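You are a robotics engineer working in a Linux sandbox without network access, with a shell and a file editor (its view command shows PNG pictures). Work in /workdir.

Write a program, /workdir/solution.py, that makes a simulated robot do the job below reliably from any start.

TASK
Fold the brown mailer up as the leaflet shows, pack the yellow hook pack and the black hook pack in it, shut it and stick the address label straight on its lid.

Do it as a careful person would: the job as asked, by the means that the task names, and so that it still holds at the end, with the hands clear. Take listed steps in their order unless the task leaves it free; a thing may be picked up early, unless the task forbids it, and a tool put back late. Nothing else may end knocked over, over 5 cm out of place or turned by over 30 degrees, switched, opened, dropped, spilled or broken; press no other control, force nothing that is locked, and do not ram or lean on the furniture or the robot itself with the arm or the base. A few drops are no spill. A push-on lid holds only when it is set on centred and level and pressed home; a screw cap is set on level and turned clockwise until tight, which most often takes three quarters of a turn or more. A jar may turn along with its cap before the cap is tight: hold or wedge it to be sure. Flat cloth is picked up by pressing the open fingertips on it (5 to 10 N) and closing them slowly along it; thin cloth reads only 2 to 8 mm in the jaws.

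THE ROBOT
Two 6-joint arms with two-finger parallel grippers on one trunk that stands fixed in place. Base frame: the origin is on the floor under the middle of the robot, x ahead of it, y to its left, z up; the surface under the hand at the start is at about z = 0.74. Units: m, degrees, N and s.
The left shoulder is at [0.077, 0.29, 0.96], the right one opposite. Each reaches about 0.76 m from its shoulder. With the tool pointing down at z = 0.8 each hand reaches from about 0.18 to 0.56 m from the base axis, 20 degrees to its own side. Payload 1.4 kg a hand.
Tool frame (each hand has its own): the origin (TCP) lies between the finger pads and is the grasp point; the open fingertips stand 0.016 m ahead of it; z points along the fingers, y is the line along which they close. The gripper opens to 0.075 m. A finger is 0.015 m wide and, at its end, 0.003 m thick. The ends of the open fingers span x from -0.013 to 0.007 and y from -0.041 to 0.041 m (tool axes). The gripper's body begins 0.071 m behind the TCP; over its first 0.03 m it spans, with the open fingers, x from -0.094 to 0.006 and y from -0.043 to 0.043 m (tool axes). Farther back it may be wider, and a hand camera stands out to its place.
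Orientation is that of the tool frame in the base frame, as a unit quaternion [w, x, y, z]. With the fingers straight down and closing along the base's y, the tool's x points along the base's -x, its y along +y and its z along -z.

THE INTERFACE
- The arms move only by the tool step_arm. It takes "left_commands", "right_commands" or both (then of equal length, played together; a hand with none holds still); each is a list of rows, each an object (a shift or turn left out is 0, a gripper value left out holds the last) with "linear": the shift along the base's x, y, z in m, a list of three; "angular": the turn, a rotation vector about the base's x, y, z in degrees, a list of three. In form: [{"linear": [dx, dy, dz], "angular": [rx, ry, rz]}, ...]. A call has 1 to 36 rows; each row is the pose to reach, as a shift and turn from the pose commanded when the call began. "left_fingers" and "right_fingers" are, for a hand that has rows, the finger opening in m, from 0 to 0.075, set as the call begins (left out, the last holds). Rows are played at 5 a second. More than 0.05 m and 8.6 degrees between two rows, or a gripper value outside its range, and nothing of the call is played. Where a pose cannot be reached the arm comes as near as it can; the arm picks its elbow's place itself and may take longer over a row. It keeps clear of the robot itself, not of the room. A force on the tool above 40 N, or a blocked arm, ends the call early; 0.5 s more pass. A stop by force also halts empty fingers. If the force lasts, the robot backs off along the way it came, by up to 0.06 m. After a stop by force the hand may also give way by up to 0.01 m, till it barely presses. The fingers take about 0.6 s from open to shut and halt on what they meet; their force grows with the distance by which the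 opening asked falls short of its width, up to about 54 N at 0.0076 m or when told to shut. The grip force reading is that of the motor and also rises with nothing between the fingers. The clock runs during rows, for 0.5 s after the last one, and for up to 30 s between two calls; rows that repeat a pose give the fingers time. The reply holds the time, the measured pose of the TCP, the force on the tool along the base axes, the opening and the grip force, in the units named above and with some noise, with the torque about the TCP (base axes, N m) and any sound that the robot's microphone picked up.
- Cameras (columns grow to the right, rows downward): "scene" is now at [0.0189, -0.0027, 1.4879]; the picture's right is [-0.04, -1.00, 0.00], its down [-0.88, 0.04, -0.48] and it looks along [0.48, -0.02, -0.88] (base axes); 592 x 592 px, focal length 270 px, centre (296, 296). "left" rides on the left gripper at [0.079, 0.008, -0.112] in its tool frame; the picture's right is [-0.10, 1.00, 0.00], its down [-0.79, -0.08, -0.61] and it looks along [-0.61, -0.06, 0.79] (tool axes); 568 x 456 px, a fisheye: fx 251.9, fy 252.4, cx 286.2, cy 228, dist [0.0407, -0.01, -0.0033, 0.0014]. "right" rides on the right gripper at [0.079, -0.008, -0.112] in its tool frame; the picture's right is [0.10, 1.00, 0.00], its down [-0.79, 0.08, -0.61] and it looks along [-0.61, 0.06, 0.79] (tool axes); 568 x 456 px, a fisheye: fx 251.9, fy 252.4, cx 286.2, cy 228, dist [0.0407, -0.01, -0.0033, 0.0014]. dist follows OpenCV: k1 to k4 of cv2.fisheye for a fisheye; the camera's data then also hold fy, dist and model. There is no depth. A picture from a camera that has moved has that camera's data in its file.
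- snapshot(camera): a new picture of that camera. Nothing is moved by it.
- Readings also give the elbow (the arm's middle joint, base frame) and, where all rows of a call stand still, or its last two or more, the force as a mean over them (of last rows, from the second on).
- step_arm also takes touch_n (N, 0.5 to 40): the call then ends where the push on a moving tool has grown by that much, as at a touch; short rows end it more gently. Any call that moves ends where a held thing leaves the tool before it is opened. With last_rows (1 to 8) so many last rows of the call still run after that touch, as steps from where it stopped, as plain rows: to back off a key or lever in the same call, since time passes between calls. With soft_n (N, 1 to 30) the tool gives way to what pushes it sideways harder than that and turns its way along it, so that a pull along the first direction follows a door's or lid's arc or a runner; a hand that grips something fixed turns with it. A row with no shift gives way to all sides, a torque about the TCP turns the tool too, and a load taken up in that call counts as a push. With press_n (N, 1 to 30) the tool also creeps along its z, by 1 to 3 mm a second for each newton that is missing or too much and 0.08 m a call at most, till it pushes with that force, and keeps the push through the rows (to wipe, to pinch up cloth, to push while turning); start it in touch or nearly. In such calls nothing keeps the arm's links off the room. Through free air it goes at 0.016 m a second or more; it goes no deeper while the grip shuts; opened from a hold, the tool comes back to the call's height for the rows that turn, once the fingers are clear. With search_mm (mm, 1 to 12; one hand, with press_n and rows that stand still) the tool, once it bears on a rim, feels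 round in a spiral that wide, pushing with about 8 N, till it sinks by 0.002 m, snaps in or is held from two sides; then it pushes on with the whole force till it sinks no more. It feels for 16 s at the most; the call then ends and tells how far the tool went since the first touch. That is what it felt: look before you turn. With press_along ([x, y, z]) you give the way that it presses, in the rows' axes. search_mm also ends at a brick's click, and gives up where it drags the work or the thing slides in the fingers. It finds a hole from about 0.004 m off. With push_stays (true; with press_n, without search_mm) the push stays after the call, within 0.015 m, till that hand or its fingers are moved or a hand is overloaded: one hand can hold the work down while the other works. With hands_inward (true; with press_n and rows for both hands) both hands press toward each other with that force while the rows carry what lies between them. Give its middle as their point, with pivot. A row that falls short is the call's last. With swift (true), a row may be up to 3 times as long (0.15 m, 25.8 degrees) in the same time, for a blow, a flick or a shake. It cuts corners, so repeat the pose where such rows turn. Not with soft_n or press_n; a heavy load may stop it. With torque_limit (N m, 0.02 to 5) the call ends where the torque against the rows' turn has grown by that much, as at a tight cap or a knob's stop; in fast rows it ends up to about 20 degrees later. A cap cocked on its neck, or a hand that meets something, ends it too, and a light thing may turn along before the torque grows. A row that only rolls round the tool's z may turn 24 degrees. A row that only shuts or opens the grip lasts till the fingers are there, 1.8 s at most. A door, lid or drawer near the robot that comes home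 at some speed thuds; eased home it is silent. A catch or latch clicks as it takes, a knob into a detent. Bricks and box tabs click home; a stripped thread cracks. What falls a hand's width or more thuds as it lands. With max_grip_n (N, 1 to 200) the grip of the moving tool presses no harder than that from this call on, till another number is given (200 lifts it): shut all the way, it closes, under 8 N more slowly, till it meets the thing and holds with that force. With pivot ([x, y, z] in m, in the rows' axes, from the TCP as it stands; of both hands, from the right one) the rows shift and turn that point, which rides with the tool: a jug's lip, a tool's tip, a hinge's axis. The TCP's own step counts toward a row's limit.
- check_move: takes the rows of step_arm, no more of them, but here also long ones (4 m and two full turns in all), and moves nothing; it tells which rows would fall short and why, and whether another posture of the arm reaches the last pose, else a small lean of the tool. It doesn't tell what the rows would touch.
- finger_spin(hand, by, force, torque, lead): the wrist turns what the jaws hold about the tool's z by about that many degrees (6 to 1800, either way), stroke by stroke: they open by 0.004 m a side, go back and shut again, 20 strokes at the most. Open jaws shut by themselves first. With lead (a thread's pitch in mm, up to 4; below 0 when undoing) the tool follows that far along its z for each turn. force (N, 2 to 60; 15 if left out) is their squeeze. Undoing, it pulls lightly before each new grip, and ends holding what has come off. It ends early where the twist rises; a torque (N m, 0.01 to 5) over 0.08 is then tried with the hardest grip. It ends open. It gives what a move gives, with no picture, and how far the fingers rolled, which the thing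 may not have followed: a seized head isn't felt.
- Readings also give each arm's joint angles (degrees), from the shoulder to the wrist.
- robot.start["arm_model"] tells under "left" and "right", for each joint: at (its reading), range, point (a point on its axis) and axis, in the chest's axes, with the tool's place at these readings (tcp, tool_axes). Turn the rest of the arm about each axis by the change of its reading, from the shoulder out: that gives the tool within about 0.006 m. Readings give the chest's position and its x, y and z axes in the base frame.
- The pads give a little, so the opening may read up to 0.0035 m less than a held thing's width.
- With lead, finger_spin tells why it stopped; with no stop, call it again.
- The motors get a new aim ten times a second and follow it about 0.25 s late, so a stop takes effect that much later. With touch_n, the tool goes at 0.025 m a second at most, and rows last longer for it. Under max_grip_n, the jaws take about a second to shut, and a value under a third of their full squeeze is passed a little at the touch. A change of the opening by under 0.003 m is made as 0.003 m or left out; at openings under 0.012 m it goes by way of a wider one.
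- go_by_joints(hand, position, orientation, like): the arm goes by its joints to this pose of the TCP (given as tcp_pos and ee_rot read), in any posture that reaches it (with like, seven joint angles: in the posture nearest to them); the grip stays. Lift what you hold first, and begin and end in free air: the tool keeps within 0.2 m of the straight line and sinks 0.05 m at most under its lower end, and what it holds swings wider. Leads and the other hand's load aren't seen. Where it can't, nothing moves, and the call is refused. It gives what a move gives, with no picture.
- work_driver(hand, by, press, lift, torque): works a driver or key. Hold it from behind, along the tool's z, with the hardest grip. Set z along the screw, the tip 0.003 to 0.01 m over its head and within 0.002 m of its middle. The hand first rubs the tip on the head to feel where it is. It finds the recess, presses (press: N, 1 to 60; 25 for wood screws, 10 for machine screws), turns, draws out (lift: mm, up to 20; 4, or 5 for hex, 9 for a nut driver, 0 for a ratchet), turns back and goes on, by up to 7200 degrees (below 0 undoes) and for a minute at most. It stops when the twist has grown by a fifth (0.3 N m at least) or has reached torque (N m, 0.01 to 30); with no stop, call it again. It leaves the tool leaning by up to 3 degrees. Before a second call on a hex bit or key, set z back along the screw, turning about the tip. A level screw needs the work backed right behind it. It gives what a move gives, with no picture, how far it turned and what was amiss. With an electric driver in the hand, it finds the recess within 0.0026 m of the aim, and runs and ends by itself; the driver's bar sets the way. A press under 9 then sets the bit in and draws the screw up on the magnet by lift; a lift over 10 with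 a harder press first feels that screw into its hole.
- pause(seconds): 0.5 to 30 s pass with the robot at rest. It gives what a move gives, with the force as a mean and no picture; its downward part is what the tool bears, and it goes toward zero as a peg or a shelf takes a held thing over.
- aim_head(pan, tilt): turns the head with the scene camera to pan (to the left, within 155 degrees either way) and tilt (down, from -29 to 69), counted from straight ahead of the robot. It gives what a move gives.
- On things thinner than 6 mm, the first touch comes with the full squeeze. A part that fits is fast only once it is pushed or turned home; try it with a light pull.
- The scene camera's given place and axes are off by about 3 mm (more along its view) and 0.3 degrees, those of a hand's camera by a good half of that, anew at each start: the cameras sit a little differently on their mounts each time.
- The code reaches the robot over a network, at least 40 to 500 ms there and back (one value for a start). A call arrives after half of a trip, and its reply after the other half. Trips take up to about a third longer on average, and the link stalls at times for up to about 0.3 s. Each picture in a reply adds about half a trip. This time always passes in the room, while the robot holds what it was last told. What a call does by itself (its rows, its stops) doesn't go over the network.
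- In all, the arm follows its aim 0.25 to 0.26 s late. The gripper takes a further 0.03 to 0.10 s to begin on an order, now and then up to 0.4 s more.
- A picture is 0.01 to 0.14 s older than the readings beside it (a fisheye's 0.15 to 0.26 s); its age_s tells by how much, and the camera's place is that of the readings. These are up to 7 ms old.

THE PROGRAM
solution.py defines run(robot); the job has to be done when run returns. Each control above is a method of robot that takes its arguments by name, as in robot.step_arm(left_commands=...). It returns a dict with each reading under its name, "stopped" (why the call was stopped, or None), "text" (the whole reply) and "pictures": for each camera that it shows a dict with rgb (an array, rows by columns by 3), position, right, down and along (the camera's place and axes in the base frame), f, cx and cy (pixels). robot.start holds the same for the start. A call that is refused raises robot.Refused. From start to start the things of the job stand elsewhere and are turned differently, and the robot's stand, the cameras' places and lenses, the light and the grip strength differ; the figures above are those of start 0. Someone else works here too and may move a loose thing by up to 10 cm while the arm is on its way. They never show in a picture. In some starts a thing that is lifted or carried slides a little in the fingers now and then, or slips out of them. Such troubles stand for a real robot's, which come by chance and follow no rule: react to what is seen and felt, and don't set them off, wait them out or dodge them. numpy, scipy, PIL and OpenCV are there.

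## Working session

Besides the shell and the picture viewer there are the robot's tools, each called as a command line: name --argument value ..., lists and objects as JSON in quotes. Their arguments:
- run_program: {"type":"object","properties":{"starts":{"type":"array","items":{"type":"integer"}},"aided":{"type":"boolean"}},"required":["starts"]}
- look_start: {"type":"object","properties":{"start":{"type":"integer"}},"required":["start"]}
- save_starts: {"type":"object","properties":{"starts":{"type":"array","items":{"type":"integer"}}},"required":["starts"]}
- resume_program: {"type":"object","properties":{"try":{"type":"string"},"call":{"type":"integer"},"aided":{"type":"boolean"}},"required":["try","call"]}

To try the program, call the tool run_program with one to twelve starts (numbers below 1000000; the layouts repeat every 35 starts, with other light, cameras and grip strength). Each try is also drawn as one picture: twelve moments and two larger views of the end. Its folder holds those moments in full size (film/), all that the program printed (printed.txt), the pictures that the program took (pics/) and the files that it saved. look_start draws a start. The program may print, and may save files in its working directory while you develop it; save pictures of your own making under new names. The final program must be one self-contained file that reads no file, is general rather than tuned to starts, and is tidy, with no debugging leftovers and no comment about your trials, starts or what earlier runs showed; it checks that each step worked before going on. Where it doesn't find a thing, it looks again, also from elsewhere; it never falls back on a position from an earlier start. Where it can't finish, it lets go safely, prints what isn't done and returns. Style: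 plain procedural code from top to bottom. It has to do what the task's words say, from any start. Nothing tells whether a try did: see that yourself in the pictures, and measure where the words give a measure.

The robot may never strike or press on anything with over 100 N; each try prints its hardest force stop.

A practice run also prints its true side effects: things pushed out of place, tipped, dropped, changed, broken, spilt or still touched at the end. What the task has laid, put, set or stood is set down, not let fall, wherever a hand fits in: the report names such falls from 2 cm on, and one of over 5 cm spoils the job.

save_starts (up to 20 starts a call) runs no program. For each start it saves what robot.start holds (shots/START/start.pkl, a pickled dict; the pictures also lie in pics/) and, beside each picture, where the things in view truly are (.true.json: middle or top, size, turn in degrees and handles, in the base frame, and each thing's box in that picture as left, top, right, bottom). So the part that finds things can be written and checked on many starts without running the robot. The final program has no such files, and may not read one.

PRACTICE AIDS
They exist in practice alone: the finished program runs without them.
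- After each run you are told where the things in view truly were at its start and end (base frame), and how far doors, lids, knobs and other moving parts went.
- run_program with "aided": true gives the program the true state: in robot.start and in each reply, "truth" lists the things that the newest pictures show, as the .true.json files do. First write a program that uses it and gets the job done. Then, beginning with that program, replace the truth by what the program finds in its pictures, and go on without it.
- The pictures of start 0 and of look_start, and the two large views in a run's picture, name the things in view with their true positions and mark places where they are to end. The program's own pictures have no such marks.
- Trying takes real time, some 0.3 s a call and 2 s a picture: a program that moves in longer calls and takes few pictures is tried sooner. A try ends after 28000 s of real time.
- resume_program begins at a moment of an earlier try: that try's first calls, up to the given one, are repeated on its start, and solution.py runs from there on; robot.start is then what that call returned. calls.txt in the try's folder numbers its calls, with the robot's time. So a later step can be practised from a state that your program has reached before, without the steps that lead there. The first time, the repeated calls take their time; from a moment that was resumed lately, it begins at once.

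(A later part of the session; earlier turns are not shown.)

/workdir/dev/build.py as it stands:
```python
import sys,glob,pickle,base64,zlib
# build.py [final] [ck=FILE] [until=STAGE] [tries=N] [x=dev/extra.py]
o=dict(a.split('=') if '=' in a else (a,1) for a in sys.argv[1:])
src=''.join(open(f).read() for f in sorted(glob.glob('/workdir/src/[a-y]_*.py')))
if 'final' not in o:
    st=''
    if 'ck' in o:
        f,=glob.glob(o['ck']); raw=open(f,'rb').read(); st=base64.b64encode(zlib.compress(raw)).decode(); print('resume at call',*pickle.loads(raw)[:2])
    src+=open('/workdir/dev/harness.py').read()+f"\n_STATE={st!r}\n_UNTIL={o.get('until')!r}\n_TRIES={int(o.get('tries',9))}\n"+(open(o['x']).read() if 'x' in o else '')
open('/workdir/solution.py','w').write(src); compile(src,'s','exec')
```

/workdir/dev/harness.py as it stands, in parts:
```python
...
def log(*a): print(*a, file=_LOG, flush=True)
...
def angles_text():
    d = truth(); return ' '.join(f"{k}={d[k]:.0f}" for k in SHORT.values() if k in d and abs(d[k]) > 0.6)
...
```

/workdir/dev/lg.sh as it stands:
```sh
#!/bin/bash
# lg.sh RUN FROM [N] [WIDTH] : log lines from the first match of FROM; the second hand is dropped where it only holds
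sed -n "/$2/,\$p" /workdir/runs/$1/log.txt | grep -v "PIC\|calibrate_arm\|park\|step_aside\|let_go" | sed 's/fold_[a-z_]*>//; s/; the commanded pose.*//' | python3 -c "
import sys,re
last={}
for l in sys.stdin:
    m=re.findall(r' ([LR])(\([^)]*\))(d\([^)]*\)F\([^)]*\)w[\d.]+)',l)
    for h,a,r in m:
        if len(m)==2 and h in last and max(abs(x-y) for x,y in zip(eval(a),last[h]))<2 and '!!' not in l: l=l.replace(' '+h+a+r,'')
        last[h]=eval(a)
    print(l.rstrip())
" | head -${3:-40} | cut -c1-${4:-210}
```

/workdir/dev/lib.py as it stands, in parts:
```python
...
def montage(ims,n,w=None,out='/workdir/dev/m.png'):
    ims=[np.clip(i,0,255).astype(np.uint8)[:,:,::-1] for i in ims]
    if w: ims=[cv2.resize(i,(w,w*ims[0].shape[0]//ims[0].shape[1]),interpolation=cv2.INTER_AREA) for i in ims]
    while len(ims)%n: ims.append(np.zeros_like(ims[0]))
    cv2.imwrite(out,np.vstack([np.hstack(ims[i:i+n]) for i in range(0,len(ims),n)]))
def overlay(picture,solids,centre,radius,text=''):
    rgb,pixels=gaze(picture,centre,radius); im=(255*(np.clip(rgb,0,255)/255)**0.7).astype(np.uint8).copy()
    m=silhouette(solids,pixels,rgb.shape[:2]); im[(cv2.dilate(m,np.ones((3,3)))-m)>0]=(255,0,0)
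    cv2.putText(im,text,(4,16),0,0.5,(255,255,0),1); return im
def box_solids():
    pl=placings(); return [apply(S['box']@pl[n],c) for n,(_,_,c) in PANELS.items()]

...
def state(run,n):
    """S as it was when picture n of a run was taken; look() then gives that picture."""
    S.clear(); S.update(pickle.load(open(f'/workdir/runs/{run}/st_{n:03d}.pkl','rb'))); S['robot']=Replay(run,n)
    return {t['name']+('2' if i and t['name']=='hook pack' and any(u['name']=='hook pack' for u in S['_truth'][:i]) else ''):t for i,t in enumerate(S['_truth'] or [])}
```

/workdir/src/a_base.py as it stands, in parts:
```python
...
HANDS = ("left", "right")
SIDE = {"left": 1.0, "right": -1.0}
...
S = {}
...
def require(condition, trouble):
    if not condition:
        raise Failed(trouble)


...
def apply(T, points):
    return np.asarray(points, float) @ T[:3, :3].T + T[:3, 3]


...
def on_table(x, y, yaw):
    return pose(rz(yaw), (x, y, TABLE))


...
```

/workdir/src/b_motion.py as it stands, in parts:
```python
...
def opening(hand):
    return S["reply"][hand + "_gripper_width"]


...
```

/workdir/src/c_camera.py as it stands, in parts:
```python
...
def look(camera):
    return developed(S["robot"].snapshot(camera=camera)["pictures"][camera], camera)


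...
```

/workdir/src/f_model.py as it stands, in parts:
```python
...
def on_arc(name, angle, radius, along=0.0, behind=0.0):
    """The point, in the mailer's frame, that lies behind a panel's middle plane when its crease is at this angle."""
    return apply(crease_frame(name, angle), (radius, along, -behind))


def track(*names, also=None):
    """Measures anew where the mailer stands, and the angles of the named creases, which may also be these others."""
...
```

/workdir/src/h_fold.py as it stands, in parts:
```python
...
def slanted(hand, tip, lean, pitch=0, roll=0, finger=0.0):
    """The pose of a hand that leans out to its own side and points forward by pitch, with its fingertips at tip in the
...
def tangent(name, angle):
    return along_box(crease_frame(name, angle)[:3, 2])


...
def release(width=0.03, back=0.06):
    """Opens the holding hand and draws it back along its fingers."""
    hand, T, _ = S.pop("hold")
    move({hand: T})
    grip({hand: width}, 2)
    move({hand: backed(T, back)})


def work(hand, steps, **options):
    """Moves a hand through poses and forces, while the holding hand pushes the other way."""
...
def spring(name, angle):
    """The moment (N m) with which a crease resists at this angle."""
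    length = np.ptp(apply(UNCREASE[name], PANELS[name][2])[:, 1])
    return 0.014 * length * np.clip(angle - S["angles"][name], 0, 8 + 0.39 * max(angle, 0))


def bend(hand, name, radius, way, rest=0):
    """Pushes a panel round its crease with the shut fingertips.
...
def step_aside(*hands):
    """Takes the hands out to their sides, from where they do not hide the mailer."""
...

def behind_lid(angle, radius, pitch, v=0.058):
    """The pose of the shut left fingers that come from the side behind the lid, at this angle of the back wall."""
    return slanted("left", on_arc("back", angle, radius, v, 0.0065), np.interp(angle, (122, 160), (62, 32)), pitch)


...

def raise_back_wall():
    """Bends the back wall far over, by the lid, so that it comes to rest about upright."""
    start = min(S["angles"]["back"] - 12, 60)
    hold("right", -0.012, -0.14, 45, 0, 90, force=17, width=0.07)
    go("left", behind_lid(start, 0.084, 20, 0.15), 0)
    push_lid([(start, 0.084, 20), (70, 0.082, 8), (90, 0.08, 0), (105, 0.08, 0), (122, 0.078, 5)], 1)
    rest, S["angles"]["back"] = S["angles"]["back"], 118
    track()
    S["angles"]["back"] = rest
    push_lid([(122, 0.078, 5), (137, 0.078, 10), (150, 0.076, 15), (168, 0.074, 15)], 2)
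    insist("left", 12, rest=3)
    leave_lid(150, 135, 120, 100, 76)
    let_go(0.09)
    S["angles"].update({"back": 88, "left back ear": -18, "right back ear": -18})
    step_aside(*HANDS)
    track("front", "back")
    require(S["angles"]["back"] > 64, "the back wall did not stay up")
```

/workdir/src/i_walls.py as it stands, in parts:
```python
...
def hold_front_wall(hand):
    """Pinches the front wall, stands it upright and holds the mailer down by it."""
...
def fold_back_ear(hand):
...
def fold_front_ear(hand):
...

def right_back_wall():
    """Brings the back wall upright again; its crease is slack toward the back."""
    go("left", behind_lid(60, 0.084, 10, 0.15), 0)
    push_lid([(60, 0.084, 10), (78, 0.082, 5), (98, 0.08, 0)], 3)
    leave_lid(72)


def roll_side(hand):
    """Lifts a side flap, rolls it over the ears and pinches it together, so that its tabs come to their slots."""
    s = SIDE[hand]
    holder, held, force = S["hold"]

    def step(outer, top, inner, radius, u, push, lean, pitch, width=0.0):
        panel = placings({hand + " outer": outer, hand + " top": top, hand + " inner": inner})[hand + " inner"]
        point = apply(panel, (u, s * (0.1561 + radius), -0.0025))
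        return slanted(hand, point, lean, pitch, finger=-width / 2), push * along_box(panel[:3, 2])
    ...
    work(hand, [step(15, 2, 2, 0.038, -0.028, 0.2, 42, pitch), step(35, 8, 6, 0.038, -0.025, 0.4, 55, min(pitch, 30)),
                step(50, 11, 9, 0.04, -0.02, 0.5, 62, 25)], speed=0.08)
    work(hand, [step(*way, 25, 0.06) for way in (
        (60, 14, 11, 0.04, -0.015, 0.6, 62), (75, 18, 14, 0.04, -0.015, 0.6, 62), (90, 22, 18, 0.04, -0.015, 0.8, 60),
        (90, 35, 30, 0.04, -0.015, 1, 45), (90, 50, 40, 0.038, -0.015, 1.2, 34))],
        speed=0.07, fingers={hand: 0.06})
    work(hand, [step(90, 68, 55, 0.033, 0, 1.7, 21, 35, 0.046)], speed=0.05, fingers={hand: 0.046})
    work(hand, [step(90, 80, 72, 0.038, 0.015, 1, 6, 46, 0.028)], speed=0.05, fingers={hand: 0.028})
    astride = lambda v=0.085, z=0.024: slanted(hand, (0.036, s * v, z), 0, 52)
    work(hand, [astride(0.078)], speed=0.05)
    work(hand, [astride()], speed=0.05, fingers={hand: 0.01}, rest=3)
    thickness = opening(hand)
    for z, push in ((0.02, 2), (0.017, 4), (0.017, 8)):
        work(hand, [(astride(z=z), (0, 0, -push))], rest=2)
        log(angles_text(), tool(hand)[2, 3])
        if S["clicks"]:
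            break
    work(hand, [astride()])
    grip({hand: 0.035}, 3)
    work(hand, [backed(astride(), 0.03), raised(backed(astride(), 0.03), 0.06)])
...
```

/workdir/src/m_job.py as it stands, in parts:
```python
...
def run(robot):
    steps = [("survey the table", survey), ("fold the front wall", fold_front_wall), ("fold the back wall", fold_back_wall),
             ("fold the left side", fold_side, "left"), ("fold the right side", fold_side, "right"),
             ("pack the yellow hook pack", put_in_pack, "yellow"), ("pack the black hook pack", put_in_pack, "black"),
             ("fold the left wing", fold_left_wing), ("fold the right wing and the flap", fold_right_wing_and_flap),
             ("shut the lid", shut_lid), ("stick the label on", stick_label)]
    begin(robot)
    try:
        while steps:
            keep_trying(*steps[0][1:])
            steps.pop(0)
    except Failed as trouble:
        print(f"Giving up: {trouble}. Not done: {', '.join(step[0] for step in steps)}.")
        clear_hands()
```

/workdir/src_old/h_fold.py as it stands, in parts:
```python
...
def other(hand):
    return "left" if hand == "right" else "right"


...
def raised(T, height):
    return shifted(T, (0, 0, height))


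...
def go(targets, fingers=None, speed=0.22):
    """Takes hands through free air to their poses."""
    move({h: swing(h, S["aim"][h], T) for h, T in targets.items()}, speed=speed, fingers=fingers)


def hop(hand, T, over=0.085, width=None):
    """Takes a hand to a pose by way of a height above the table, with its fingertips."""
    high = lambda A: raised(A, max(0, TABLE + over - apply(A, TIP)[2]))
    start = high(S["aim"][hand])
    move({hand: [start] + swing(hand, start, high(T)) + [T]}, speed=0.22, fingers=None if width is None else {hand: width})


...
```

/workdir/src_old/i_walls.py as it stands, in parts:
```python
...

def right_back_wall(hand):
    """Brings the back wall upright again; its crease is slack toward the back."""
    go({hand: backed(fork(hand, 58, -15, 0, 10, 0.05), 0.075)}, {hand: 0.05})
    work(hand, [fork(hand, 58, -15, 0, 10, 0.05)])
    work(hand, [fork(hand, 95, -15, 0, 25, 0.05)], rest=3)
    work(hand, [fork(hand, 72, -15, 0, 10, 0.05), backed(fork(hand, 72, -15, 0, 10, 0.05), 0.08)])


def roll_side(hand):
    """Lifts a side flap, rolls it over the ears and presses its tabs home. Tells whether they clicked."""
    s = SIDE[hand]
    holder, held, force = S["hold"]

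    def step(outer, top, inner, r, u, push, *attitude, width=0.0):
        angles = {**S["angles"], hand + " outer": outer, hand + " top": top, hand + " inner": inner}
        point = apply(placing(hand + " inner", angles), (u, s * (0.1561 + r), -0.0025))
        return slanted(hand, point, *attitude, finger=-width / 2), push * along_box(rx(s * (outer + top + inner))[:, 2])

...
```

```bash
cd /workdir; dev/lg.sh 077_start0 "roll_side" 60 230; cat dev/harness.py
```

```text
126 roll_side>hop L(-30,235,27)d(5,1,-1)F(-0,-0,3)w0.0 | Lid=1 box+0,-5,-1
127 roll_side R(-63,-51,41)d(4,2,6)F(-0,1,3)w2.6 | ro=5 rt=4 box-1,-7,+0 t8
128 roll_side L(-30,190,7)d(3,7,-4)F(-0,4,4)w0.0 |  box+1,-12,+0 t7
129 roll_side R(-61,-44,34)d(7,-0,5)F(-1,-3,13)w2.6 | F=89 lo=9 lt=8 li=7 ro=1 rt=1 box+1,-10,-1
   track 0.84 box+2,-4,-1 at [374.9  -4. ] 4
131 roll_side L(-20,148,90)d(0,3,-2)F(-2,0,1)w0.0 R(-60,-39,34)d(7,-0,5)F(-2,-2,12)w2.6 | lfe=86 lo=48 box+2,-4,-1
132 roll_side L(-8,70,56)d(-1,2,1)F(3,1,1)w60.6 | B=81 lfe=90 lbe=91 lo=90 lt=54 li=30 box+2,-4,-1
133 roll_side L(5,74,44)d(-3,-1,-1)F(-0,0,3)w46.4 | lt=71 li=52 box+2,-4,-1
134 roll_side L(16,74,31)d(-5,4,-3)F(-1,3,4)w27.8 | lt=74 li=82 box+2,-4,-1
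135 roll_side L(36,78,24)d(-5,1,-2)F(-3,2,3)w27.8 | li=87 box+3,-4,-1
136 roll_side L(36,85,24)d(-4,2,-1)F(1,-1,-1)w9.3 | lt=69 li=110 box+3,-4,-2
137 roll_side L(36,85,20)d(-4,1,2)F(-4,1,10)w9.3 |  box+4,-4,-2
F=89 B=82 lfe=90 rfe=20 lbe=90 lo=90 lt=69 li=111 rt=1 lw=13 0.773032947260611
138 roll_side L(36,85,17)d(-4,-1,5)F(-5,0,14)w9.3 |  box+4,-4,-2
F=89 B=83 lfe=90 rfe=20 lbe=90 lo=90 lt=71 li=109 rt=1 lw=13 0.7734412279912043
139 roll_side | lt=74 li=106 box+4,-4,-2
F=89 B=83 lfe=90 rfe=20 lbe=90 lo=90 lt=74 li=106 rt=1 lw=13 0.7738327535111703
140 roll_side L(36,85,24)d(-3,2,-1)F(1,-0,-3)w9.3 |  box+4,-4,-2
141 roll_side>grip L(36,85,24)d(-3,2,-1)F(0,0,-2)w35.4 |  box+4,-4,-2
142 roll_side L(12,85,102)d(-2,2,2)F(0,1,-3)w35.4 |  box+4,-4,-2
143 release R(-60,-39,34)d(6,-1,3)F(1,1,1)w2.6 |  box+4,-3,-1
144 release>grip R(-60,-39,34)d(6,0,3)F(0,-1,1)w30.4 | F=82 box+8,-3,-1
145 release R(-59,-73,83)d(-3,-1,-1)F(1,2,-3)w30.4 |  box+8,-3,-1
   track 0.75 box-6,-5,+1 at [388.8  -1.1] 2
148 press_side>hop L(-0,82,85)d(1,-0,0)F(-0,-0,0)w50.2 |  box-6,-5,+1
149 press_side L(-0,82,65)d(-1,0,-0)F(0,1,1)w50.2 |  box-6,-5,+1
150 press_side L(-0,82,65)d(-1,-1,-2)F(-1,1,11)w50.2 | li=104 box-6,-5,+1
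151 press_side L(-0,82,65)d(-0,-3,-1)F(2,-2,18)w50.2 | B=83 lt=80 li=100 box-6,-5,+1
152 press_side L(-0,82,116)d(1,1,2)F(4,-3,-0)w50.2 |  box-6,-5,+1
FAILED Failed('the tabs of the left side wall did not click home') B=83 Lid=1 T=1 lfe=90 lbe=90 lo=90 lt=80 li=99 lw=13 rw=-1
===== end t=338 cpu=4 B=83 Lid=1 T=1 lfe=90 lbe=90 lo=90 lt=80 li=99 lw=13 rw=-1


import pickle as _pk, base64 as _b64, zlib as _zl, traceback as _tb, time as _time
np.set_printoptions(precision=1, suppress=True, linewidth=200)
_LOG = open('log.txt', 'w')
def log(*a): print(*a, file=_LOG, flush=True)
SHORT = {'front wall': 'F', 'back wall': 'B', 'lid': 'Lid', 'tuck flap': 'T', 'left front ear': 'lfe', 'right front ear': 'rfe', 'left back ear': 'lbe', 'right back ear': 'rbe',
         'left outer wall': 'lo', 'left wall top': 'lt', 'left inner wall': 'li', 'right outer wall': 'ro', 'right wall top': 'rt', 'right inner wall': 'ri', 'left lid wing': 'lw', 'right lid wing': 'rw'}
LONG={'F':'front','B':'back','Lid':'lid','T':'flap',**{a[0]+k:f'{a} {n}' for a in HANDS for k,n in dict(fe='front ear',be='back ear',o='outer',t='top',i='inner',w='wing').items()}}
def truth():
    d = {'packs': []}
    for t in S['robot'].last or []:
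        if t['name'] == 'brown mailer': d['box'] = t
        elif t['name'][13:] in SHORT: d[SHORT[t['name'][13:]]] = t['now']
        elif t['name'] == 'address label': d['label'] = t
        elif t['name'] == 'hook pack': d['packs'].append(t)
    return d
def true_box():
    b = truth().get('box'); return b and on_table(b['centre'][0], b['centre'][1], b['yaw'] + 90)
def angles_text():
    d = truth(); return ' '.join(f"{k}={d[k]:.0f}" for k in SHORT.values() if k in d and abs(d[k]) > 0.6)
def box_text():
    B = true_box()
    if B is None or 'box' not in S: return ''
    E = inv(S['box']) @ B
    return 'box%+.0f,%+.0f,%+.0f' % (E[0, 3] * 1000, E[1, 3] * 1000, yaw_of(E)) + (' t%s' % truth()['box']['tilt'] if truth()['box']['tilt'] else '')
def stack():
    skip = ('g', 'play', 'move', 'work', 'run', 'keep_trying', '<module>', 'stack', 'wrapped', '_run', '<listcomp>', '<lambda>', 'look')
    fr = [f for f in _tb.extract_stack() if f.filename == stack.__code__.co_filename and f.name not in skip]
    return '>'.join(f.name for f in fr[-2:])
class _Count:
    def __init__(s, r, n): s._r = r; s.n = n; s.start = r.start; s.Refused = r.Refused; s.last = r.start.get('truth'); s.t = 0; s.was = {}
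    def __getattr__(s, k):
        f = getattr(s._r, k)
        def g(*a, **kw):
            out = f(*a, **kw); s.n += 1
            s.last = out.get('truth'); s.t = out.get('time', s.t)
            line = f'{s.n} {stack()}'
            if k == 'snapshot':
                line += ' PIC ' + kw['camera']; _pk.dump(_state(), open(f'st_{s.n:03d}.pkl', 'wb'))
            elif k == 'step_arm' and 'box' in S:
                old = S['reply']; S['reply'] = out
                for h in HANDS:
                    if h + '_commands' in kw:
                        tip, aim = apply(inv(S['box']) @ tool(h), TIP) * 1000, apply(inv(S['box']) @ S['aim'][h], TIP) * 1000
                        F = S['box'][:3, :3].T @ out[h + '_ft_force']
                        line += ' %s(%.0f,%.0f,%.0f)' % (h[0].upper(), *aim) + 'd(%.0f,%.0f,%.0f)' % tuple(tip - aim) + 'F(%.0f,%.0f,%.0f)' % tuple(F) + 'w%.1f' % (out[h + '_gripper_width'] * 1000)
                S['reply'] = old
                d = truth(); ch = [f"{k}={d[k]:.0f}" for k in SHORT.values() if k in d and abs(d[k] - s.was.get(k, 0)) > 2]
                s.was.update({c.split('=')[0]: float(c.split('=')[1]) for c in ch})
                line += ' | ' + ' '.join(ch) + ' ' + box_text()
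            extra = [l for l in out.get('text', '').split('\n') if any(w in l for w in ('stopped', 'reach', 'leant', 'sound', 'click', 'heard', 'clear', 'left the', 'thud', 'slid'))]
            if extra and k != 'check_move': line += ' !! ' + ' | '.join(extra)[:200]
            log(line)
            return out
        return g
def _state():
    d = {k: v for k, v in S.items() if k != 'robot'}
    d['reply'] = {k: v for k, v in d['reply'].items() if k != 'pictures'}
    d['_truth'] = S['robot'].last
    return d
def checkpoint(name):
    _pk.dump((S['robot'].n, name, _state()), open(f"ck_{S['robot'].n:03d}_{name}.pkl", 'wb'))
_begin, _keep, _track = begin, keep_trying, track
_SKIP = []
def begin(robot):
    if _STATE:
        n, name, d = _pk.loads(_zl.decompress(_b64.b64decode(_STATE))); S.update(d); S['robot'] = _Count(robot, n); _SKIP.append(name); S['robot'].last = d['_truth']
    else: _begin(_Count(robot, 0))
class _Stop(BaseException): pass
def keep_trying(step, *args):
    name = '_'.join((step.__name__,) + args)
    if _SKIP and name != _SKIP[0]: return
    _SKIP.clear()
    if name == _UNTIL: checkpoint(name); raise _Stop
    checkpoint(name); log('=====', name, 't=%.0f' % S['robot'].t, angles_text())
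    def wrapped(*a):
        try: return step(*a)
        except Exception as e:
            log('FAILED', repr(e), angles_text()); print(f"[{S['robot'].n}] {name}", angles_text()); wrapped.n += 1
            if wrapped.n >= _TRIES or not isinstance(e, (Failed, S['robot'].Refused)): print(repr(e) if isinstance(e, Failed) else _tb.format_exc()[-700:]); look('scene'); raise _Stop
            raise
    wrapped.n = 0
    return _keep(wrapped, *args)
def track(*names, **kw):
    out = _track(*names, **kw); d = truth()
    log('   track %.2f' % out, box_text(), *['%s %.0f/%.0f' % (n, S['angles'][n], d.get([k for k in LONG if LONG[k] == n][0], -999)) for n in names], 'at', S['box'][:2, 3] * 1000, '%.0f' % yaw_of(S['box']))
    return out
_run = run
def run(robot):
    try: _run(robot)
    except _Stop: pass
    log('===== end t=%.0f cpu=%.0f' % (S['robot'].t, _time.process_time()), angles_text()); print('calls', S['robot'].n, 't=%.0f' % S['robot'].t, angles_text())
```

```bash
cd /workdir; ls runs/077_start0/pics | tail; ls start0/pics; cat dev/lib.py
```

```text
137_scene.json
137_scene.png
142_scene.json
142_scene.png
159_scene.json
159_scene.png
177_scene.json
177_scene.png
183_scene.json
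183_scene.png
000_left.json
000_left.png
000_right.json
000_right.png
000_scene.json
000_scene.png
import sys,glob,pickle,time,json
exec(''.join(open(f).read() for f in sorted(glob.glob('/workdir/src/[a-y]_*.py'))))
np.set_printoptions(precision=1, suppress=True, linewidth=200)
def load(f):
    p=json.load(open(f[:-4]+'.json')); p['rgb']=cv2.imread(f)[:,:,::-1].copy(); return p
class Fake:
    def __init__(s,n): s.start=pickle.load(open(f'/workdir/shots/{n}/start.pkl','rb')); s.pic=s.start['pictures']
    def snapshot(s,camera): return {'pictures':s.pic}
def fake(n):
    S.clear(); r=Fake(n); begin(r); balance_scene_camera(); S['table']=on_table(0.5,0.15,0); S['table size']=vec(.4,.65); S['angles']={n:0. for n in PANELS}; return r
def montage(ims,n,w=None,out='/workdir/dev/m.png'):
    ims=[np.clip(i,0,255).astype(np.uint8)[:,:,::-1] for i in ims]
    if w: ims=[cv2.resize(i,(w,w*ims[0].shape[0]//ims[0].shape[1]),interpolation=cv2.INTER_AREA) for i in ims]
    while len(ims)%n: ims.append(np.zeros_like(ims[0]))
    cv2.imwrite(out,np.vstack([np.hstack(ims[i:i+n]) for i in range(0,len(ims),n)]))
def overlay(picture,solids,centre,radius,text=''):
    rgb,pixels=gaze(picture,centre,radius); im=(255*(np.clip(rgb,0,255)/255)**0.7).astype(np.uint8).copy()
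    m=silhouette(solids,pixels,rgb.shape[:2]); im[(cv2.dilate(m,np.ones((3,3)))-m)>0]=(255,0,0)
    cv2.putText(im,text,(4,16),0,0.5,(255,255,0),1); return im
def box_solids():
    pl=placings(); return [apply(S['box']@pl[n],c) for n,(_,_,c) in PANELS.items()]

class Replay:
    def __init__(s,run,n):
        s.run=run; k=sorted(glob.glob(f'/workdir/runs/{run}/st_*.pkl')).index(f'/workdir/runs/{run}/st_{n:03d}.pkl')
        num=lambda f:int(f.split('/')[-1].split('_')[0]); L=sorted(glob.glob(f'/workdir/runs/{run}/pics/*.png'),key=num); s.f=L[len(L)-len(glob.glob(f'/workdir/runs/{run}/st_*.pkl')):][k]
    def snapshot(s,camera): return {'pictures':{camera:load(s.f)}}
def state(run,n):
    """S as it was when picture n of a run was taken; look() then gives that picture."""
    S.clear(); S.update(pickle.load(open(f'/workdir/runs/{run}/st_{n:03d}.pkl','rb'))); S['robot']=Replay(run,n)
    return {t['name']+('2' if i and t['name']=='hook pack' and any(u['name']=='hook pack' for u in S['_truth'][:i]) else ''):t for i,t in enumerate(S['_truth'] or [])}
```

```bash
cd /workdir; python3 - <<'E'
import re
p='src/h_fold.py'; s=open(p).read()
a=s.index('def behind_lid'); b=s.index('def raise_back_wall')
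s=s[:a]+'''def behind_lid(hand, angle, radius, pitch, v=0.058):
    """The pose of shut fingers that come from the side behind the lid, at this angle of the back wall."""
    return slanted(hand, on_arc("back", angle, radius, SIDE[hand] * v, 0.0065), np.interp(angle, (122, 160), (62, 32)), pitch)


def push_lid(hand, way, rest=0):
    """Pushes the back wall round its crease by the lid. way: rows of the angle, the radius and the hand's pitch."""
    work(hand, [(behind_lid(hand, angle, radius, pitch), spring("back", angle) / radius * tangent("back", angle))
                for angle, radius, pitch in way], speed=0.08, rest=rest)


def leave_lid(hand, *angles):
    """Lets the back wall spring back through these angles and takes the fingers out to the side."""
    work(hand, [behind_lid(hand, angle, 0.084, max(0, 70 - angle)) for angle in angles]
         + [behind_lid(hand, angles[-1], 0.084, max(0, 70 - angles[-1]), 0.15)], speed=0.1)


'''+s[b:]
a=s.index('def raise_back_wall'); t=s[a:]
t=t.replace('behind_lid(start','behind_lid("left", start').replace('push_lid([','push_lid("left", [').replace('leave_lid(150','leave_lid("left", 150')
open(p,'w').write(s[:a]+t)
p='src/i_walls.py'; s=open(p).read()
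a=s.index('def right_back_wall'); b=s.index('def roll_side')
s=s[:a]+'''def right_back_wall(hand):
    """Pushes the back wall upright by the lid."""
    go(hand, behind_lid(hand, 60, 0.084, 10, 0.15), 0)
    push_lid(hand, [(60, 0.084, 10), (78, 0.082, 5), (100, 0.08, 0)], 3)
    leave_lid(hand, 72)


def right_front_wall(hand):
    """Pushes the front wall upright."""
    along = -0.042 * SIDE[hand]
    before = slanted(hand, on_arc("front", 66, 0.05, along, 0.0045), 35, 15, 90)
    hop(hand, before, 0.1, 0)
    bend(hand, "front", 0.05, [(66, along, 35, 15, 90), (98, along, 35, 10, 90)], rest=3)
    work(hand, [before, raised(before, 0.06)])


'''+s[b:]
a=s.index('    thickness = opening(hand)'); 
s=s[:a]+'''    require(0.007 < opening(hand) < 0.016, f"the {hand} side wall did not roll over")
    S["angles"].update({hand + " outer": 90, hand + " top": 85, hand + " inner": 95, "back": 88})


def astride(hand, v=0.085, z=0.024):
    """The pose of jaws that come from the front over a rolled side wall; a little lower, their throat bears on it."""
    return slanted(hand, (0.036, SIDE[hand] * v, z), 0, 52)


def lock_side(hand):
    """Presses on the rolled side wall till its tabs click home. Where the ears stand in the way,
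    the other hand pushes the front and the back wall upright meanwhile."""
    pressing = astride(hand, z=0.017)
    work(hand, [(pressing, (0, 0, -7))], rest=2)
    release()
    S["hold"] = hand, pressing, 7
    for push in (right_back_wall, right_front_wall) * 3:
        if not S["clicks"]:
            push(other(hand))
            log(angles_text())
    release(0.035, 0.03)
    step_aside(*HANDS)
    track()
    require(S["clicks"], f"the tabs of the {hand} side wall did not click home")


def fold_side(hand):
    holder, S["clicks"] = other(hand), 0
    hold_front_wall(holder)
    track("back")
    fold_back_ear(hand)
    fold_front_ear(hand)
    if hand == "left":
        right_back_wall(hand)
    roll_side(hand)
'''
s=s.replace('''    astride = lambda v=0.085, z=0.024: slanted(hand, (0.036, s * v, z), 0, 52)
    work(hand, [astride(0.078)], speed=0.05)
    work(hand, [astride()], speed=0.05, fingers={hand: 0.01}, rest=3)''','''    work(hand, [astride(hand, 0.078)], speed=0.05)
    work(hand, [astride(hand)], speed=0.05, fingers={hand: 0.01}, rest=3)''')
open(p,'w').write(s)
p='src/m_job.py'; s=open(p).read()
s=s.replace('''("fold the left side", fold_side, "left"), ("fold the right side", fold_side, "right"),''','''("fold the left side", fold_side, "left"), ("lock the left side", lock_side, "left"),
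             ("fold the right side", fold_side, "right"), ("lock the right side", lock_side, "right"),''')
open(p,'w').write(s)
E
grep -n "behind_lid\|push_lid\|leave_lid\|press_side" src/[j-m]*.py src/e_*.py dev/*.py | cut -c1-140; python3 dev/build.py ck='runs/077_start0/ck_*_fold_side_left.pkl' until=put_in_pack_yellow tries=1
```

```text
dev/t_map3.py:9:    if k=='fold_side': k+='R' if r[5]['left outer']>80 and not (r[1]=='left' and 'press_side' in n) and r[5]['left inner'] a
resume at call 110 fold_side_left
```

resume_program --try "077_start0" --call 110 --aided true

```text
start 0: the program ran to its end; ended at 429 s after 81 calls; force stops 0; side effects: none; picture: runs/078_start0/film.png
truly, at the start (base frame, m): brown mailer middle [0.391, 0.018, 0.741], turned -100.0 degrees; hook pack middle [0.32, 0.259, 0.749], turned -74.0 degrees; brown mailer inside top [0.395, 0.017, 0.743], turned -100.0 degrees; hook pack middle [0.467, 0.33, 0.749], turned 12.0 degrees; address label middle [0.5, -0.372, 0.815], turned -109.0 degrees; brown mailer right front ear middle [0.287, -0.075, 0.741], turned to -0.0 degrees (shut 90.0, open 0.0); brown mailer right outer wall middle [0.37, -0.099, 0.741], turned to -0.0 degrees (shut 90.0, open 0.0); brown mailer right wall top middle [0.364, -0.133, 0.741], turned to 0.0 degrees (shut 90.0, open 0.0); brown mailer right inner wall middle [0.358, -0.165, 0.741], turned to 0.0 degrees (shut 90.0, open 0.0); brown mailer front wall middle [0.306, 0.033, 0.741], turned to 0.0 degrees (shut 90.0, open 0.0); brown mailer right back ear middle [0.456, -0.106, 0.741], turned to 0.0 degrees (shut 90.0, open 0.0); brown mailer left front ear middle [0.327, 0.141, 0.741], turned to -0.0 degrees (shut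 90.0, open 0.0); brown mailer back wall middle [0.477, 0.002, 0.741], turned to -0.0 degrees (shut 90.0, open 0.0); brown mailer left outer wall middle [0.413, 0.135, 0.741], turned to -0.0 degrees (shut 90.0, open 0.0); brown mailer left wall top middle [0.419, 0.168, 0.741], turned to 0.0 degrees (shut 90.0, open 0.0); brown mailer left inner wall middle [0.425, 0.201, 0.741], turned to 0.0 degrees (shut 90.0, open 0.0)
truly, at the end (base frame, m): brown mailer middle [0.372, -0.002, 0.741], turned -85.0 degrees; hook pack middle [0.32, 0.259, 0.749], turned -74.0 degrees; brown mailer inside top [0.376, -0.002, 0.743], turned -85.0 degrees; hook pack middle [0.467, 0.33, 0.749], turned 12.0 degrees; address label middle [0.5, -0.372, 0.815], turned -109.0 degrees; brown mailer left lid wing middle [0.412, 0.101, 0.858], turned to 10.5 degrees (shut 90.0, open 0.0); brown mailer right lid wing middle [0.434, -0.096, 0.858], turned to 2.5 degrees (shut 90.0, open 0.0); brown mailer right wall top middle [0.38, -0.087, 0.803], turned to 85.0 degrees (shut 90.0, open 0.0); brown mailer left wall top middle [0.364, 0.083, 0.803], turned to 82.4 degrees (shut 90.0, open 0.0); brown mailer right outer wall middle [0.381, -0.09, 0.772], turned to 89.6 degrees (shut 90.0, open 0.0); brown mailer right front ear middle [0.349, -0.09, 0.771], turned to 89.5 degrees (shut 90.0, open 0.0); brown mailer right inner wall middle [0.38, -0.083, 0.773], turned to 94.3 degrees (shut 90.0, open 0.0); brown mailer left outer wall middle [0.364, 0.086, 0.772], turned to 89.6 degrees (shut 90.0, open 0.0); brown mailer right back ear middle [0.411, -0.084, 0.77], turned to 89.5 degrees (shut 90.0, open 0.0); brown mailer left inner wall middle [0.364, 0.079, 0.773], turned to 96.8 degrees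 (shut 90.0, open 0.0); brown mailer left back ear middle [0.395, 0.086, 0.77], turned to 89.5 degrees (shut 90.0, open 0.0)
truly, parts that move: brown mailer right front ear turns from 90 (shut) to 0 (open) degrees: -0 at the start, -0 to 156.6 on the way, 89.5 at the end; brown mailer right outer wall turns from 90 (shut) to 0 (open) degrees: -0 at the start, -0.5 to 90.4 on the way, 89.6 at the end; brown mailer right wall top turns from 90 (shut) to 0 (open) degrees: 0 at the start, -0.1 to 98.2 on the way, 85 at the end; brown mailer right inner wall turns from 90 (shut) to 0 (open) degrees: 0 at the start, -0.2 to 109.9 on the way, 94.3 at the end; brown mailer front wall turns from 90 (shut) to 0 (open) degrees: 0 at the start, 0 to 91.3 on the way, 90.2 at the end; brown mailer right back ear turns from 90 (shut) to 0 (open) degrees: 0 at the start, -26.7 to 164.8 on the way, 89.5 at the end; brown mailer left front ear turns from 90 (shut) to 0 (open) degrees: -0 at the start, -0 to 155.2 on the way, 89.5 at the end; brown mailer back wall turns from 90 (shut) to 0 (open) degrees: -0 at the start, -0 to 148.5 on the way, 90.8 at the end
calls 191 t=429 rfe=90 lbe=90 rbe=90 lo=90 lt=82 li=97 ro=90 rt=85 ri=94 lw=10 rw=2
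```

```bash
cd /workdir; dev/lg.sh 078_start0 "===== lock_side_left" 75 200
```

```text
===== lock_side_left t=313 F=89 B=82 lfe=90 rfe=20 lbe=90 lo=90 lt=69 li=111 rt=1 lw=13
137 lock_side L(36,85,17)d(-3,-5,6)F(-5,1,20)w9.3 R(-60,-39,34)d(8,0,4)F(-3,-2,11)w2.6 |  box+3,-6,-2
138 lock_side>release R(-60,-39,34)d(5,-2,2)F(-2,-2,4)w2.6 | lt=72 li=108 box+3,-6,-2
139 release>grip R(-60,-39,34)d(3,-1,1)F(1,-1,2)w30.4 | F=83 box+3,-6,-2
140 lock_side>release R(-58,-74,83)d(-1,-1,-3)F(0,1,-3)w30.4 |  box+3,-6,-2
141 right_back_wall>go R(104,-150,71)d(0,-0,-3)F(-5,2,1)w0.0 | lt=78 li=102 box+3,-6,-2
142 right_back_wall>push_lid L(36,85,17)d(-2,-5,4)F(-5,4,18)w9.6 R(49,-58,81)d(11,-1,3)F(6,-1,-0)w0.0 | B=91 Lid=4 lt=82 li=98 box+2,-6,-3 !! heard: click, click
143 right_back_wall>leave_lid R(89,-150,79)d(-2,1,-2)F(-7,3,2)w0.0 | F=86 box+2,-7,-3
F=86 B=91 lfe=90 lbe=90 rbe=-11 lo=90 lt=82 li=98 rt=1 lw=13 rw=1
144 lock_side>release L(36,85,17)d(0,-1,4)F(-3,2,6)w9.6 |  box+5,-8,-3 t1
145 release>grip L(36,85,17)d(1,-3,4)F(-3,3,6)w35.4 | Lid=1 box+3,-1,-4
146 lock_side>release L(12,85,35)d(2,2,-1)F(1,-1,-2)w35.4 |  box+3,-1,-4
   track 0.71 box+5,-3,-1 at [372.8  -1.5] 1
===== fold_side_right t=336 lfe=90 rfe=20 rbe=-11 lo=90 lt=82 li=97 rt=1 lw=13 rw=1
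149 pinch>hop L(-59,71,74)d(-2,2,-2)F(1,-0,2)w40.3 |  box+5,-3,-1
150 hold_front_wall>pinch L(-58,42,33)d(-1,2,-3)F(-0,4,1)w40.3 |  box+5,-3,-1
151 pinch>grip L(-58,42,33)d(0,1,-2)F(-2,2,1)w2.3 |  box-2,-1,+1
152 hold_front_wall L(-58,42,33)d(-0,-4,0)F(-1,0,7)w2.3 |  box-2,-1,+1
   track 0.94 box-2,-3,+0 back 93/91 at [372.4   0.2] 2
154 hop R(99,-143,35)d(1,0,-1)F(-0,1,2)w0.0 |  box-2,-3,+0
155 fold_back_ear R(85,-116,34)d(-1,1,-2)F(5,-0,-3)w0.0 |  box-2,-3,+0
156 bend R(36,-48,17)d(4,1,2)F(-3,-1,2)w0.0 | F=88 rbe=165 box-3,-3,+0
157 fold_back_ear R(-10,-90,85)d(1,0,2)F(1,1,-3)w0.0 | rbe=88 box-2,-2,+0 t1
158 hop R(-58,-125,45)d(-2,-2,-1)F(1,1,2)w0.0 |  box-2,-2,+0 t1
159 bend R(-35,-52,46)d(-4,0,-1)F(1,-0,-2)w0.0 | rfe=157 box-3,-2,-1 t1
160 fold_front_ear R(-10,-100,90)d(1,-0,0)F(3,2,-2)w0.0 | rfe=83 box-4,-2,+0
161 roll_side>hop R(-30,-235,27)d(0,-2,-1)F(-1,1,2)w0.0 |  box-4,-1,+0
162 roll_side L(-57,48,42)d(-2,2,-2)F(2,-2,-3)w2.3 |  box-4,-0,+0 t11
163 roll_side R(-30,-190,7)d(1,-6,-2)F(-0,-4,2)w0.0 | rt=0 box-4,+2,+0 t11
164 roll_side L(-55,41,33)d(-2,0,0)F(-4,3,9)w2.3 | F=91 ro=14 rt=8 ri=8 box-4,-1,+0
   track 0.91 box-2,-4,+0 at [370.1   3. ] 2
166 roll_side L(-53,38,33)d(-3,-0,0)F(-1,0,8)w2.3 R(-20,-148,90)d(-1,-1,-3)F(-3,-1,1)w0.0 | rfe=88 ro=51 box-2,-4,+0
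167 roll_side R(-8,-70,56)d(0,-2,0)F(-0,-3,-1)w59.7 | ro=90 rt=75 ri=12 box-2,-3,+0
168 roll_side R(5,-74,44)d(-6,-4,-2)F(1,-1,3)w46.1 | rt=98 ri=27 rw=6 box-2,-3,+0
169 roll_side L(-53,38,33)d(3,-2,3)F(1,0,1)w2.3 R(16,-74,31)d(-5,-0,-1)F(-1,0,-1)w28.4 | ri=54 box+2,-0,+2 !! stopped in row 4 (right hand): the held thing left the tool
170 roll_side |  box+2,-0,+2
171 roll_side R(36,-78,24)d(-5,2,-4)F(-2,-2,2)w28.1 | ri=61 box+2,-1,+2
172 roll_side R(36,-85,24)d(-4,1,-2)F(-1,2,-1)w10.1 | rt=69 ri=109 box+2,-0,+2
===== lock_side_right t=387 F=91 lfe=90 rfe=90 lbe=90 rbe=90 lo=90 lt=82 li=97 ro=90 rt=69 ri=109
173 lock_side R(36,-85,17)d(-0,4,7)F(-7,-3,23)w10.1 |  box+2,-0,+2
174 lock_side>release L(-53,38,33)d(-0,5,-2)F(1,-0,4)w2.3 |  box+2,-0,+2
175 release>grip L(-53,38,33)d(-2,3,-2)F(0,-0,1)w30.2 |  box+2,-0,+2
176 lock_side>release L(-52,72,83)d(-4,1,-1)F(0,-1,-3)w30.2 | rw=2 box+2,-0,+2
177 right_back_wall>go L(104,150,71)d(-1,1,-2)F(1,-1,-0)w0.0 | B=88 lw=-2 box+3,-0,+2
178 right_back_wall>push_lid L(49,58,81)d(16,3,3)F(7,1,-2)w0.0 | Lid=4 lw=2 box+2,+1,+3
179 right_back_wall>leave_lid L(89,150,79)d(-6,0,-2)F(-4,-2,2)w0.0 | B=91 box+2,+1,+3
F=90 B=91 rfe=90 lbe=90 rbe=90 lt=82 ro=90 rt=69 ri=110 lw=2 rw=2
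180 right_front_wall>hop L(-81,42,45)d(-4,3,-3)F(-3,1,3)w0.0 |  box+2,+1,+3
181 right_front_wall>bend L(-54,42,52)d(-4,2,-3)F(-4,1,2)w0.0 |  box+2,+1,+3
182 lock_side>right_front_wall L(-81,42,105)d(20,1,-58)F(-1,1,0)w0.0 R(36,-85,17)d(5,9,12)F(-0,-1,-0)w9.9 |  box+7,+4,+1 t1 !! stopped in row 1 (right hand): the held thing left the tool
183 lock_side>right_front_wall | Lid=1 box+6,+3,+1
F=90 B=91 Lid=1 lfe=90 rfe=90 rbe=90 lt=82 ro=90 rt=69 ri=110 rw=2
184 right_back_wall>go L(104,150,71)d(1,0,1)F(-5,-1,2)w0.0 | B=88 lw=9 box+6,+3,+1
185 right_back_wall>push_lid L(49,58,81)d(17,2,-2)F(6,0,-3)w0.0 R(36,-85,17)d(2,9,6)F(-3,-2,16)w9.9 | Lid=4 rt=82 ri=98 box+2,+5,+3 !! heard: click, click
186 right_back_wall>leave_lid L(89,150,79)d(1,-1,1)F(-3,-1,1)w0.0 | B=91 rt=85 ri=95 box+2,+5,+3
F=90 B=91 rfe=90 lbe=90 rbe=90 lt=82 ro=90 rt=85 ri=95 lw=10 rw=2
187 lock_side>release R(36,-85,17)d(-1,6,2)F(-1,-0,2)w9.9 |  box+2,+5,+3
188 release>grip R(36,-85,17)d(-0,7,3)F(-2,0,2)w34.8 | Lid=1 box+2,-2,+4 t4
189 lock_side>release R(12,-85,35)d(-3,0,-2)F(2,1,-4)w34.8 |  box+2,-5,+3
   track 0.62 box+6,-3,-1 at [365.5   0.9] 6
===== end t=429 cpu=3 rfe=90 lbe=90 rbe=90 lo=90 lt=82 li=97 ro=90 rt=85 ri=94 lw=10 rw=2
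```

```bash
cd /workdir; cat src/c_camera.py | sed -n 1,125p; cat > dev/t_tr.py <<'E'
exec(open('/workdir/dev/lib.py').read())
ims=[]
for a in sys.argv[2:]:
    t=state(sys.argv[1],int(a)); p=look('scene'); b=t['brown mailer']; S['box']=on_table(b['centre'][0],b['centre'][1],b['yaw']+90)
    ims.append(overlay(p,box_solids(),apply(S['box'],(0,0,0.06)),0.27,a))
montage(ims,len(ims),420)
E
python3 dev/t_tr.py 078_start0 148 191
```

```text
# ---------------------------------------------------------------- cameras

def camera_pose(picture):
    u, _, vt = np.linalg.svd(np.stack([picture["right"], picture["down"], picture["along"]], 1))
    return pose(u @ vt, picture["position"])


def developed(raw, camera):
    """A picture with the camera's calibrated pose under "pose" and its colours, freed of their cast, under "colour"."""
    picture = dict(raw, pose=camera_pose(raw))
    if camera == "scene":
        picture["pose"] = picture["pose"] @ S["head error"]
    else:
        picture["joints"] = joints_for(camera, picture["pose"] @ inv(S["mount"][camera]))[0]
        picture["pose"] = true_pose(camera, picture["joints"]) @ S["mount"][camera]
    picture["colour"] = cv2.GaussianBlur(raw["rgb"].astype(np.float32), (0, 0), 0.7) * S["gain"][camera]
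    return picture


def look(camera):
    return developed(S["robot"].snapshot(camera=camera)["pictures"][camera], camera)


def without_arms(picture, reply):
    """The scene picture with the robot's arms blacked out."""
    colour = picture["colour"].copy()
    for hand in HANDS:
        for centre, radius in zip(*arm_balls(hand, read_joints(reply, hand))):
            depth = apply(inv(picture["pose"]), centre)[2]
            if depth > 0.1:
                cv2.circle(colour, [int(c) for c in project(picture, centre)], int(1.15 * radius * picture["f"] / depth), 0, -1)
    return dict(picture, colour=colour)


def is_seen(rgb):
    return cv2.erode((rgb.sum(-1) > 1).astype(np.float32), np.ones((5, 5)))


def project(picture, points, camera=None):
    c = apply(inv(picture["pose"] if camera is None else camera), points)
    if "dist" not in picture:
        return c[..., :2] / np.maximum(c[..., 2:], 1e-3) * picture["f"] + [picture["cx"], picture["cy"]]
    r = np.hypot(c[..., 0], c[..., 1]) + 1e-12
    angle = np.arctan2(r, c[..., 2])
    scale = angle * np.polyval(list(picture["dist"][::-1]) + [1], angle * angle) / r
    return c[..., :2] * scale[..., None] * [picture["f"], picture["fy"]] + [picture["cx"], picture["cy"]]


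def sample(image, uv):
    uv = np.asarray(uv, np.float32)
    return cv2.remap(image, uv[..., 0], uv[..., 1], cv2.INTER_LINEAR)


def plan_view(picture, frame, xs, ys):
    """The picture as seen square onto the plane z = 0 of a frame; rows run along xs, columns along ys."""
    grid = np.stack(np.broadcast_arrays(xs[:, None], ys[None, :], 0.0), -1)
    return sample(picture["colour"], project(picture, apply(frame, grid)))


def redness(rgb):
    """Above 0 on card, well below 0 on the table top, about 0 on the robot."""
    return (rgb[..., 0] - rgb[..., 1]) / (rgb.sum(-1) + 30)


def warmth(rgb):
    return (rgb[..., 0] - rgb[..., 2]) / (rgb.sum(-1) + 30)


def ramp(value, start, end):
    return np.clip((value - start) / (end - start), 0, 1)


def is_table(rgb):
    return np.minimum(ramp(redness(rgb), -0.025, -0.065), ramp(warmth(rgb), -0.01, -0.05))


def is_yellow(rgb):
    return ramp((np.minimum(rgb[..., 0], rgb[..., 1]) - rgb[..., 2]) / (rgb.sum(-1) + 30), 0.135, 0.175)


def is_card(rgb):
    return ramp(warmth(rgb), 0.025, 0.065) * (1 - is_yellow(rgb))


def card_vote(rgb):
    return is_card(rgb) - 0.85 * is_table(rgb) - 0.15 * (1 - is_card(rgb))


def balance_scene_camera():
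    """Finds the scene camera's colour cast from the robot's grey base plate."""
    plate = plan_view(look("scene"), pose(p=(0, 0, PLATE[1])), np.linspace(0.06, 0.14, 9), np.linspace(-0.2, 0.2, 41))
    grey = np.mean(plate[plate.sum(-1) < 1.2 * np.median(plate.sum(-1))], 0)
    gain = S["gain"]["scene"] / grey
    S["gain"]["scene"] = gain / gain.mean()


def table_colour(picture):
    """The colour of the table top around the blank."""
    rgb = plan_view(picture, S["box"], np.arange(-0.1, 0.28, 0.005), np.arange(-0.22, 0.22, 0.005))
    top = rgb[(redness(rgb) < -0.06) & (warmth(rgb) < -0.03)]
    require(len(top) > 100, "the table top is not in sight")
    return np.median(top, 0)


def balance_hand_camera(hand):
    """Makes a hand's camera see the table top in the colour that the scene camera sees."""
    gain = S["gain"][hand] * S["table colour"] / table_colour(look(hand))
    S["gain"][hand] = gain / gain.mean()


# ---------------------------------------------------------------- finding shapes in pictures

def search_outline(picture, vote_of, outline, height, yaws, cell):
    """Seeks a flat shape that lies at a height above the table. Gives its pose and how well it fits, up to 1."""
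    xs, ys = [np.arange(-size - 0.02, size + 0.02, cell) for size in S["table size"]]
    rgb = plan_view(picture, raised(S["table"], height), xs, ys)
    half = int(np.linalg.norm(outline, axis=1).max() / cell) + 5
    vote = np.pad(vote_of(rgb) * is_seen(rgb), half).astype(np.float32)
    best, best_pose = -np.inf, None
    for yaw in yaws:
        shape = np.zeros((2 * half + 1, 2 * half + 1), np.uint8)
        corners = (outline @ rz(yaw)[:2, :2].T)[:, ::-1] / cell + half
        cv2.fillPoly(shape, [np.round(corners * 16).astype(np.int32)], 1, shift=4)
```

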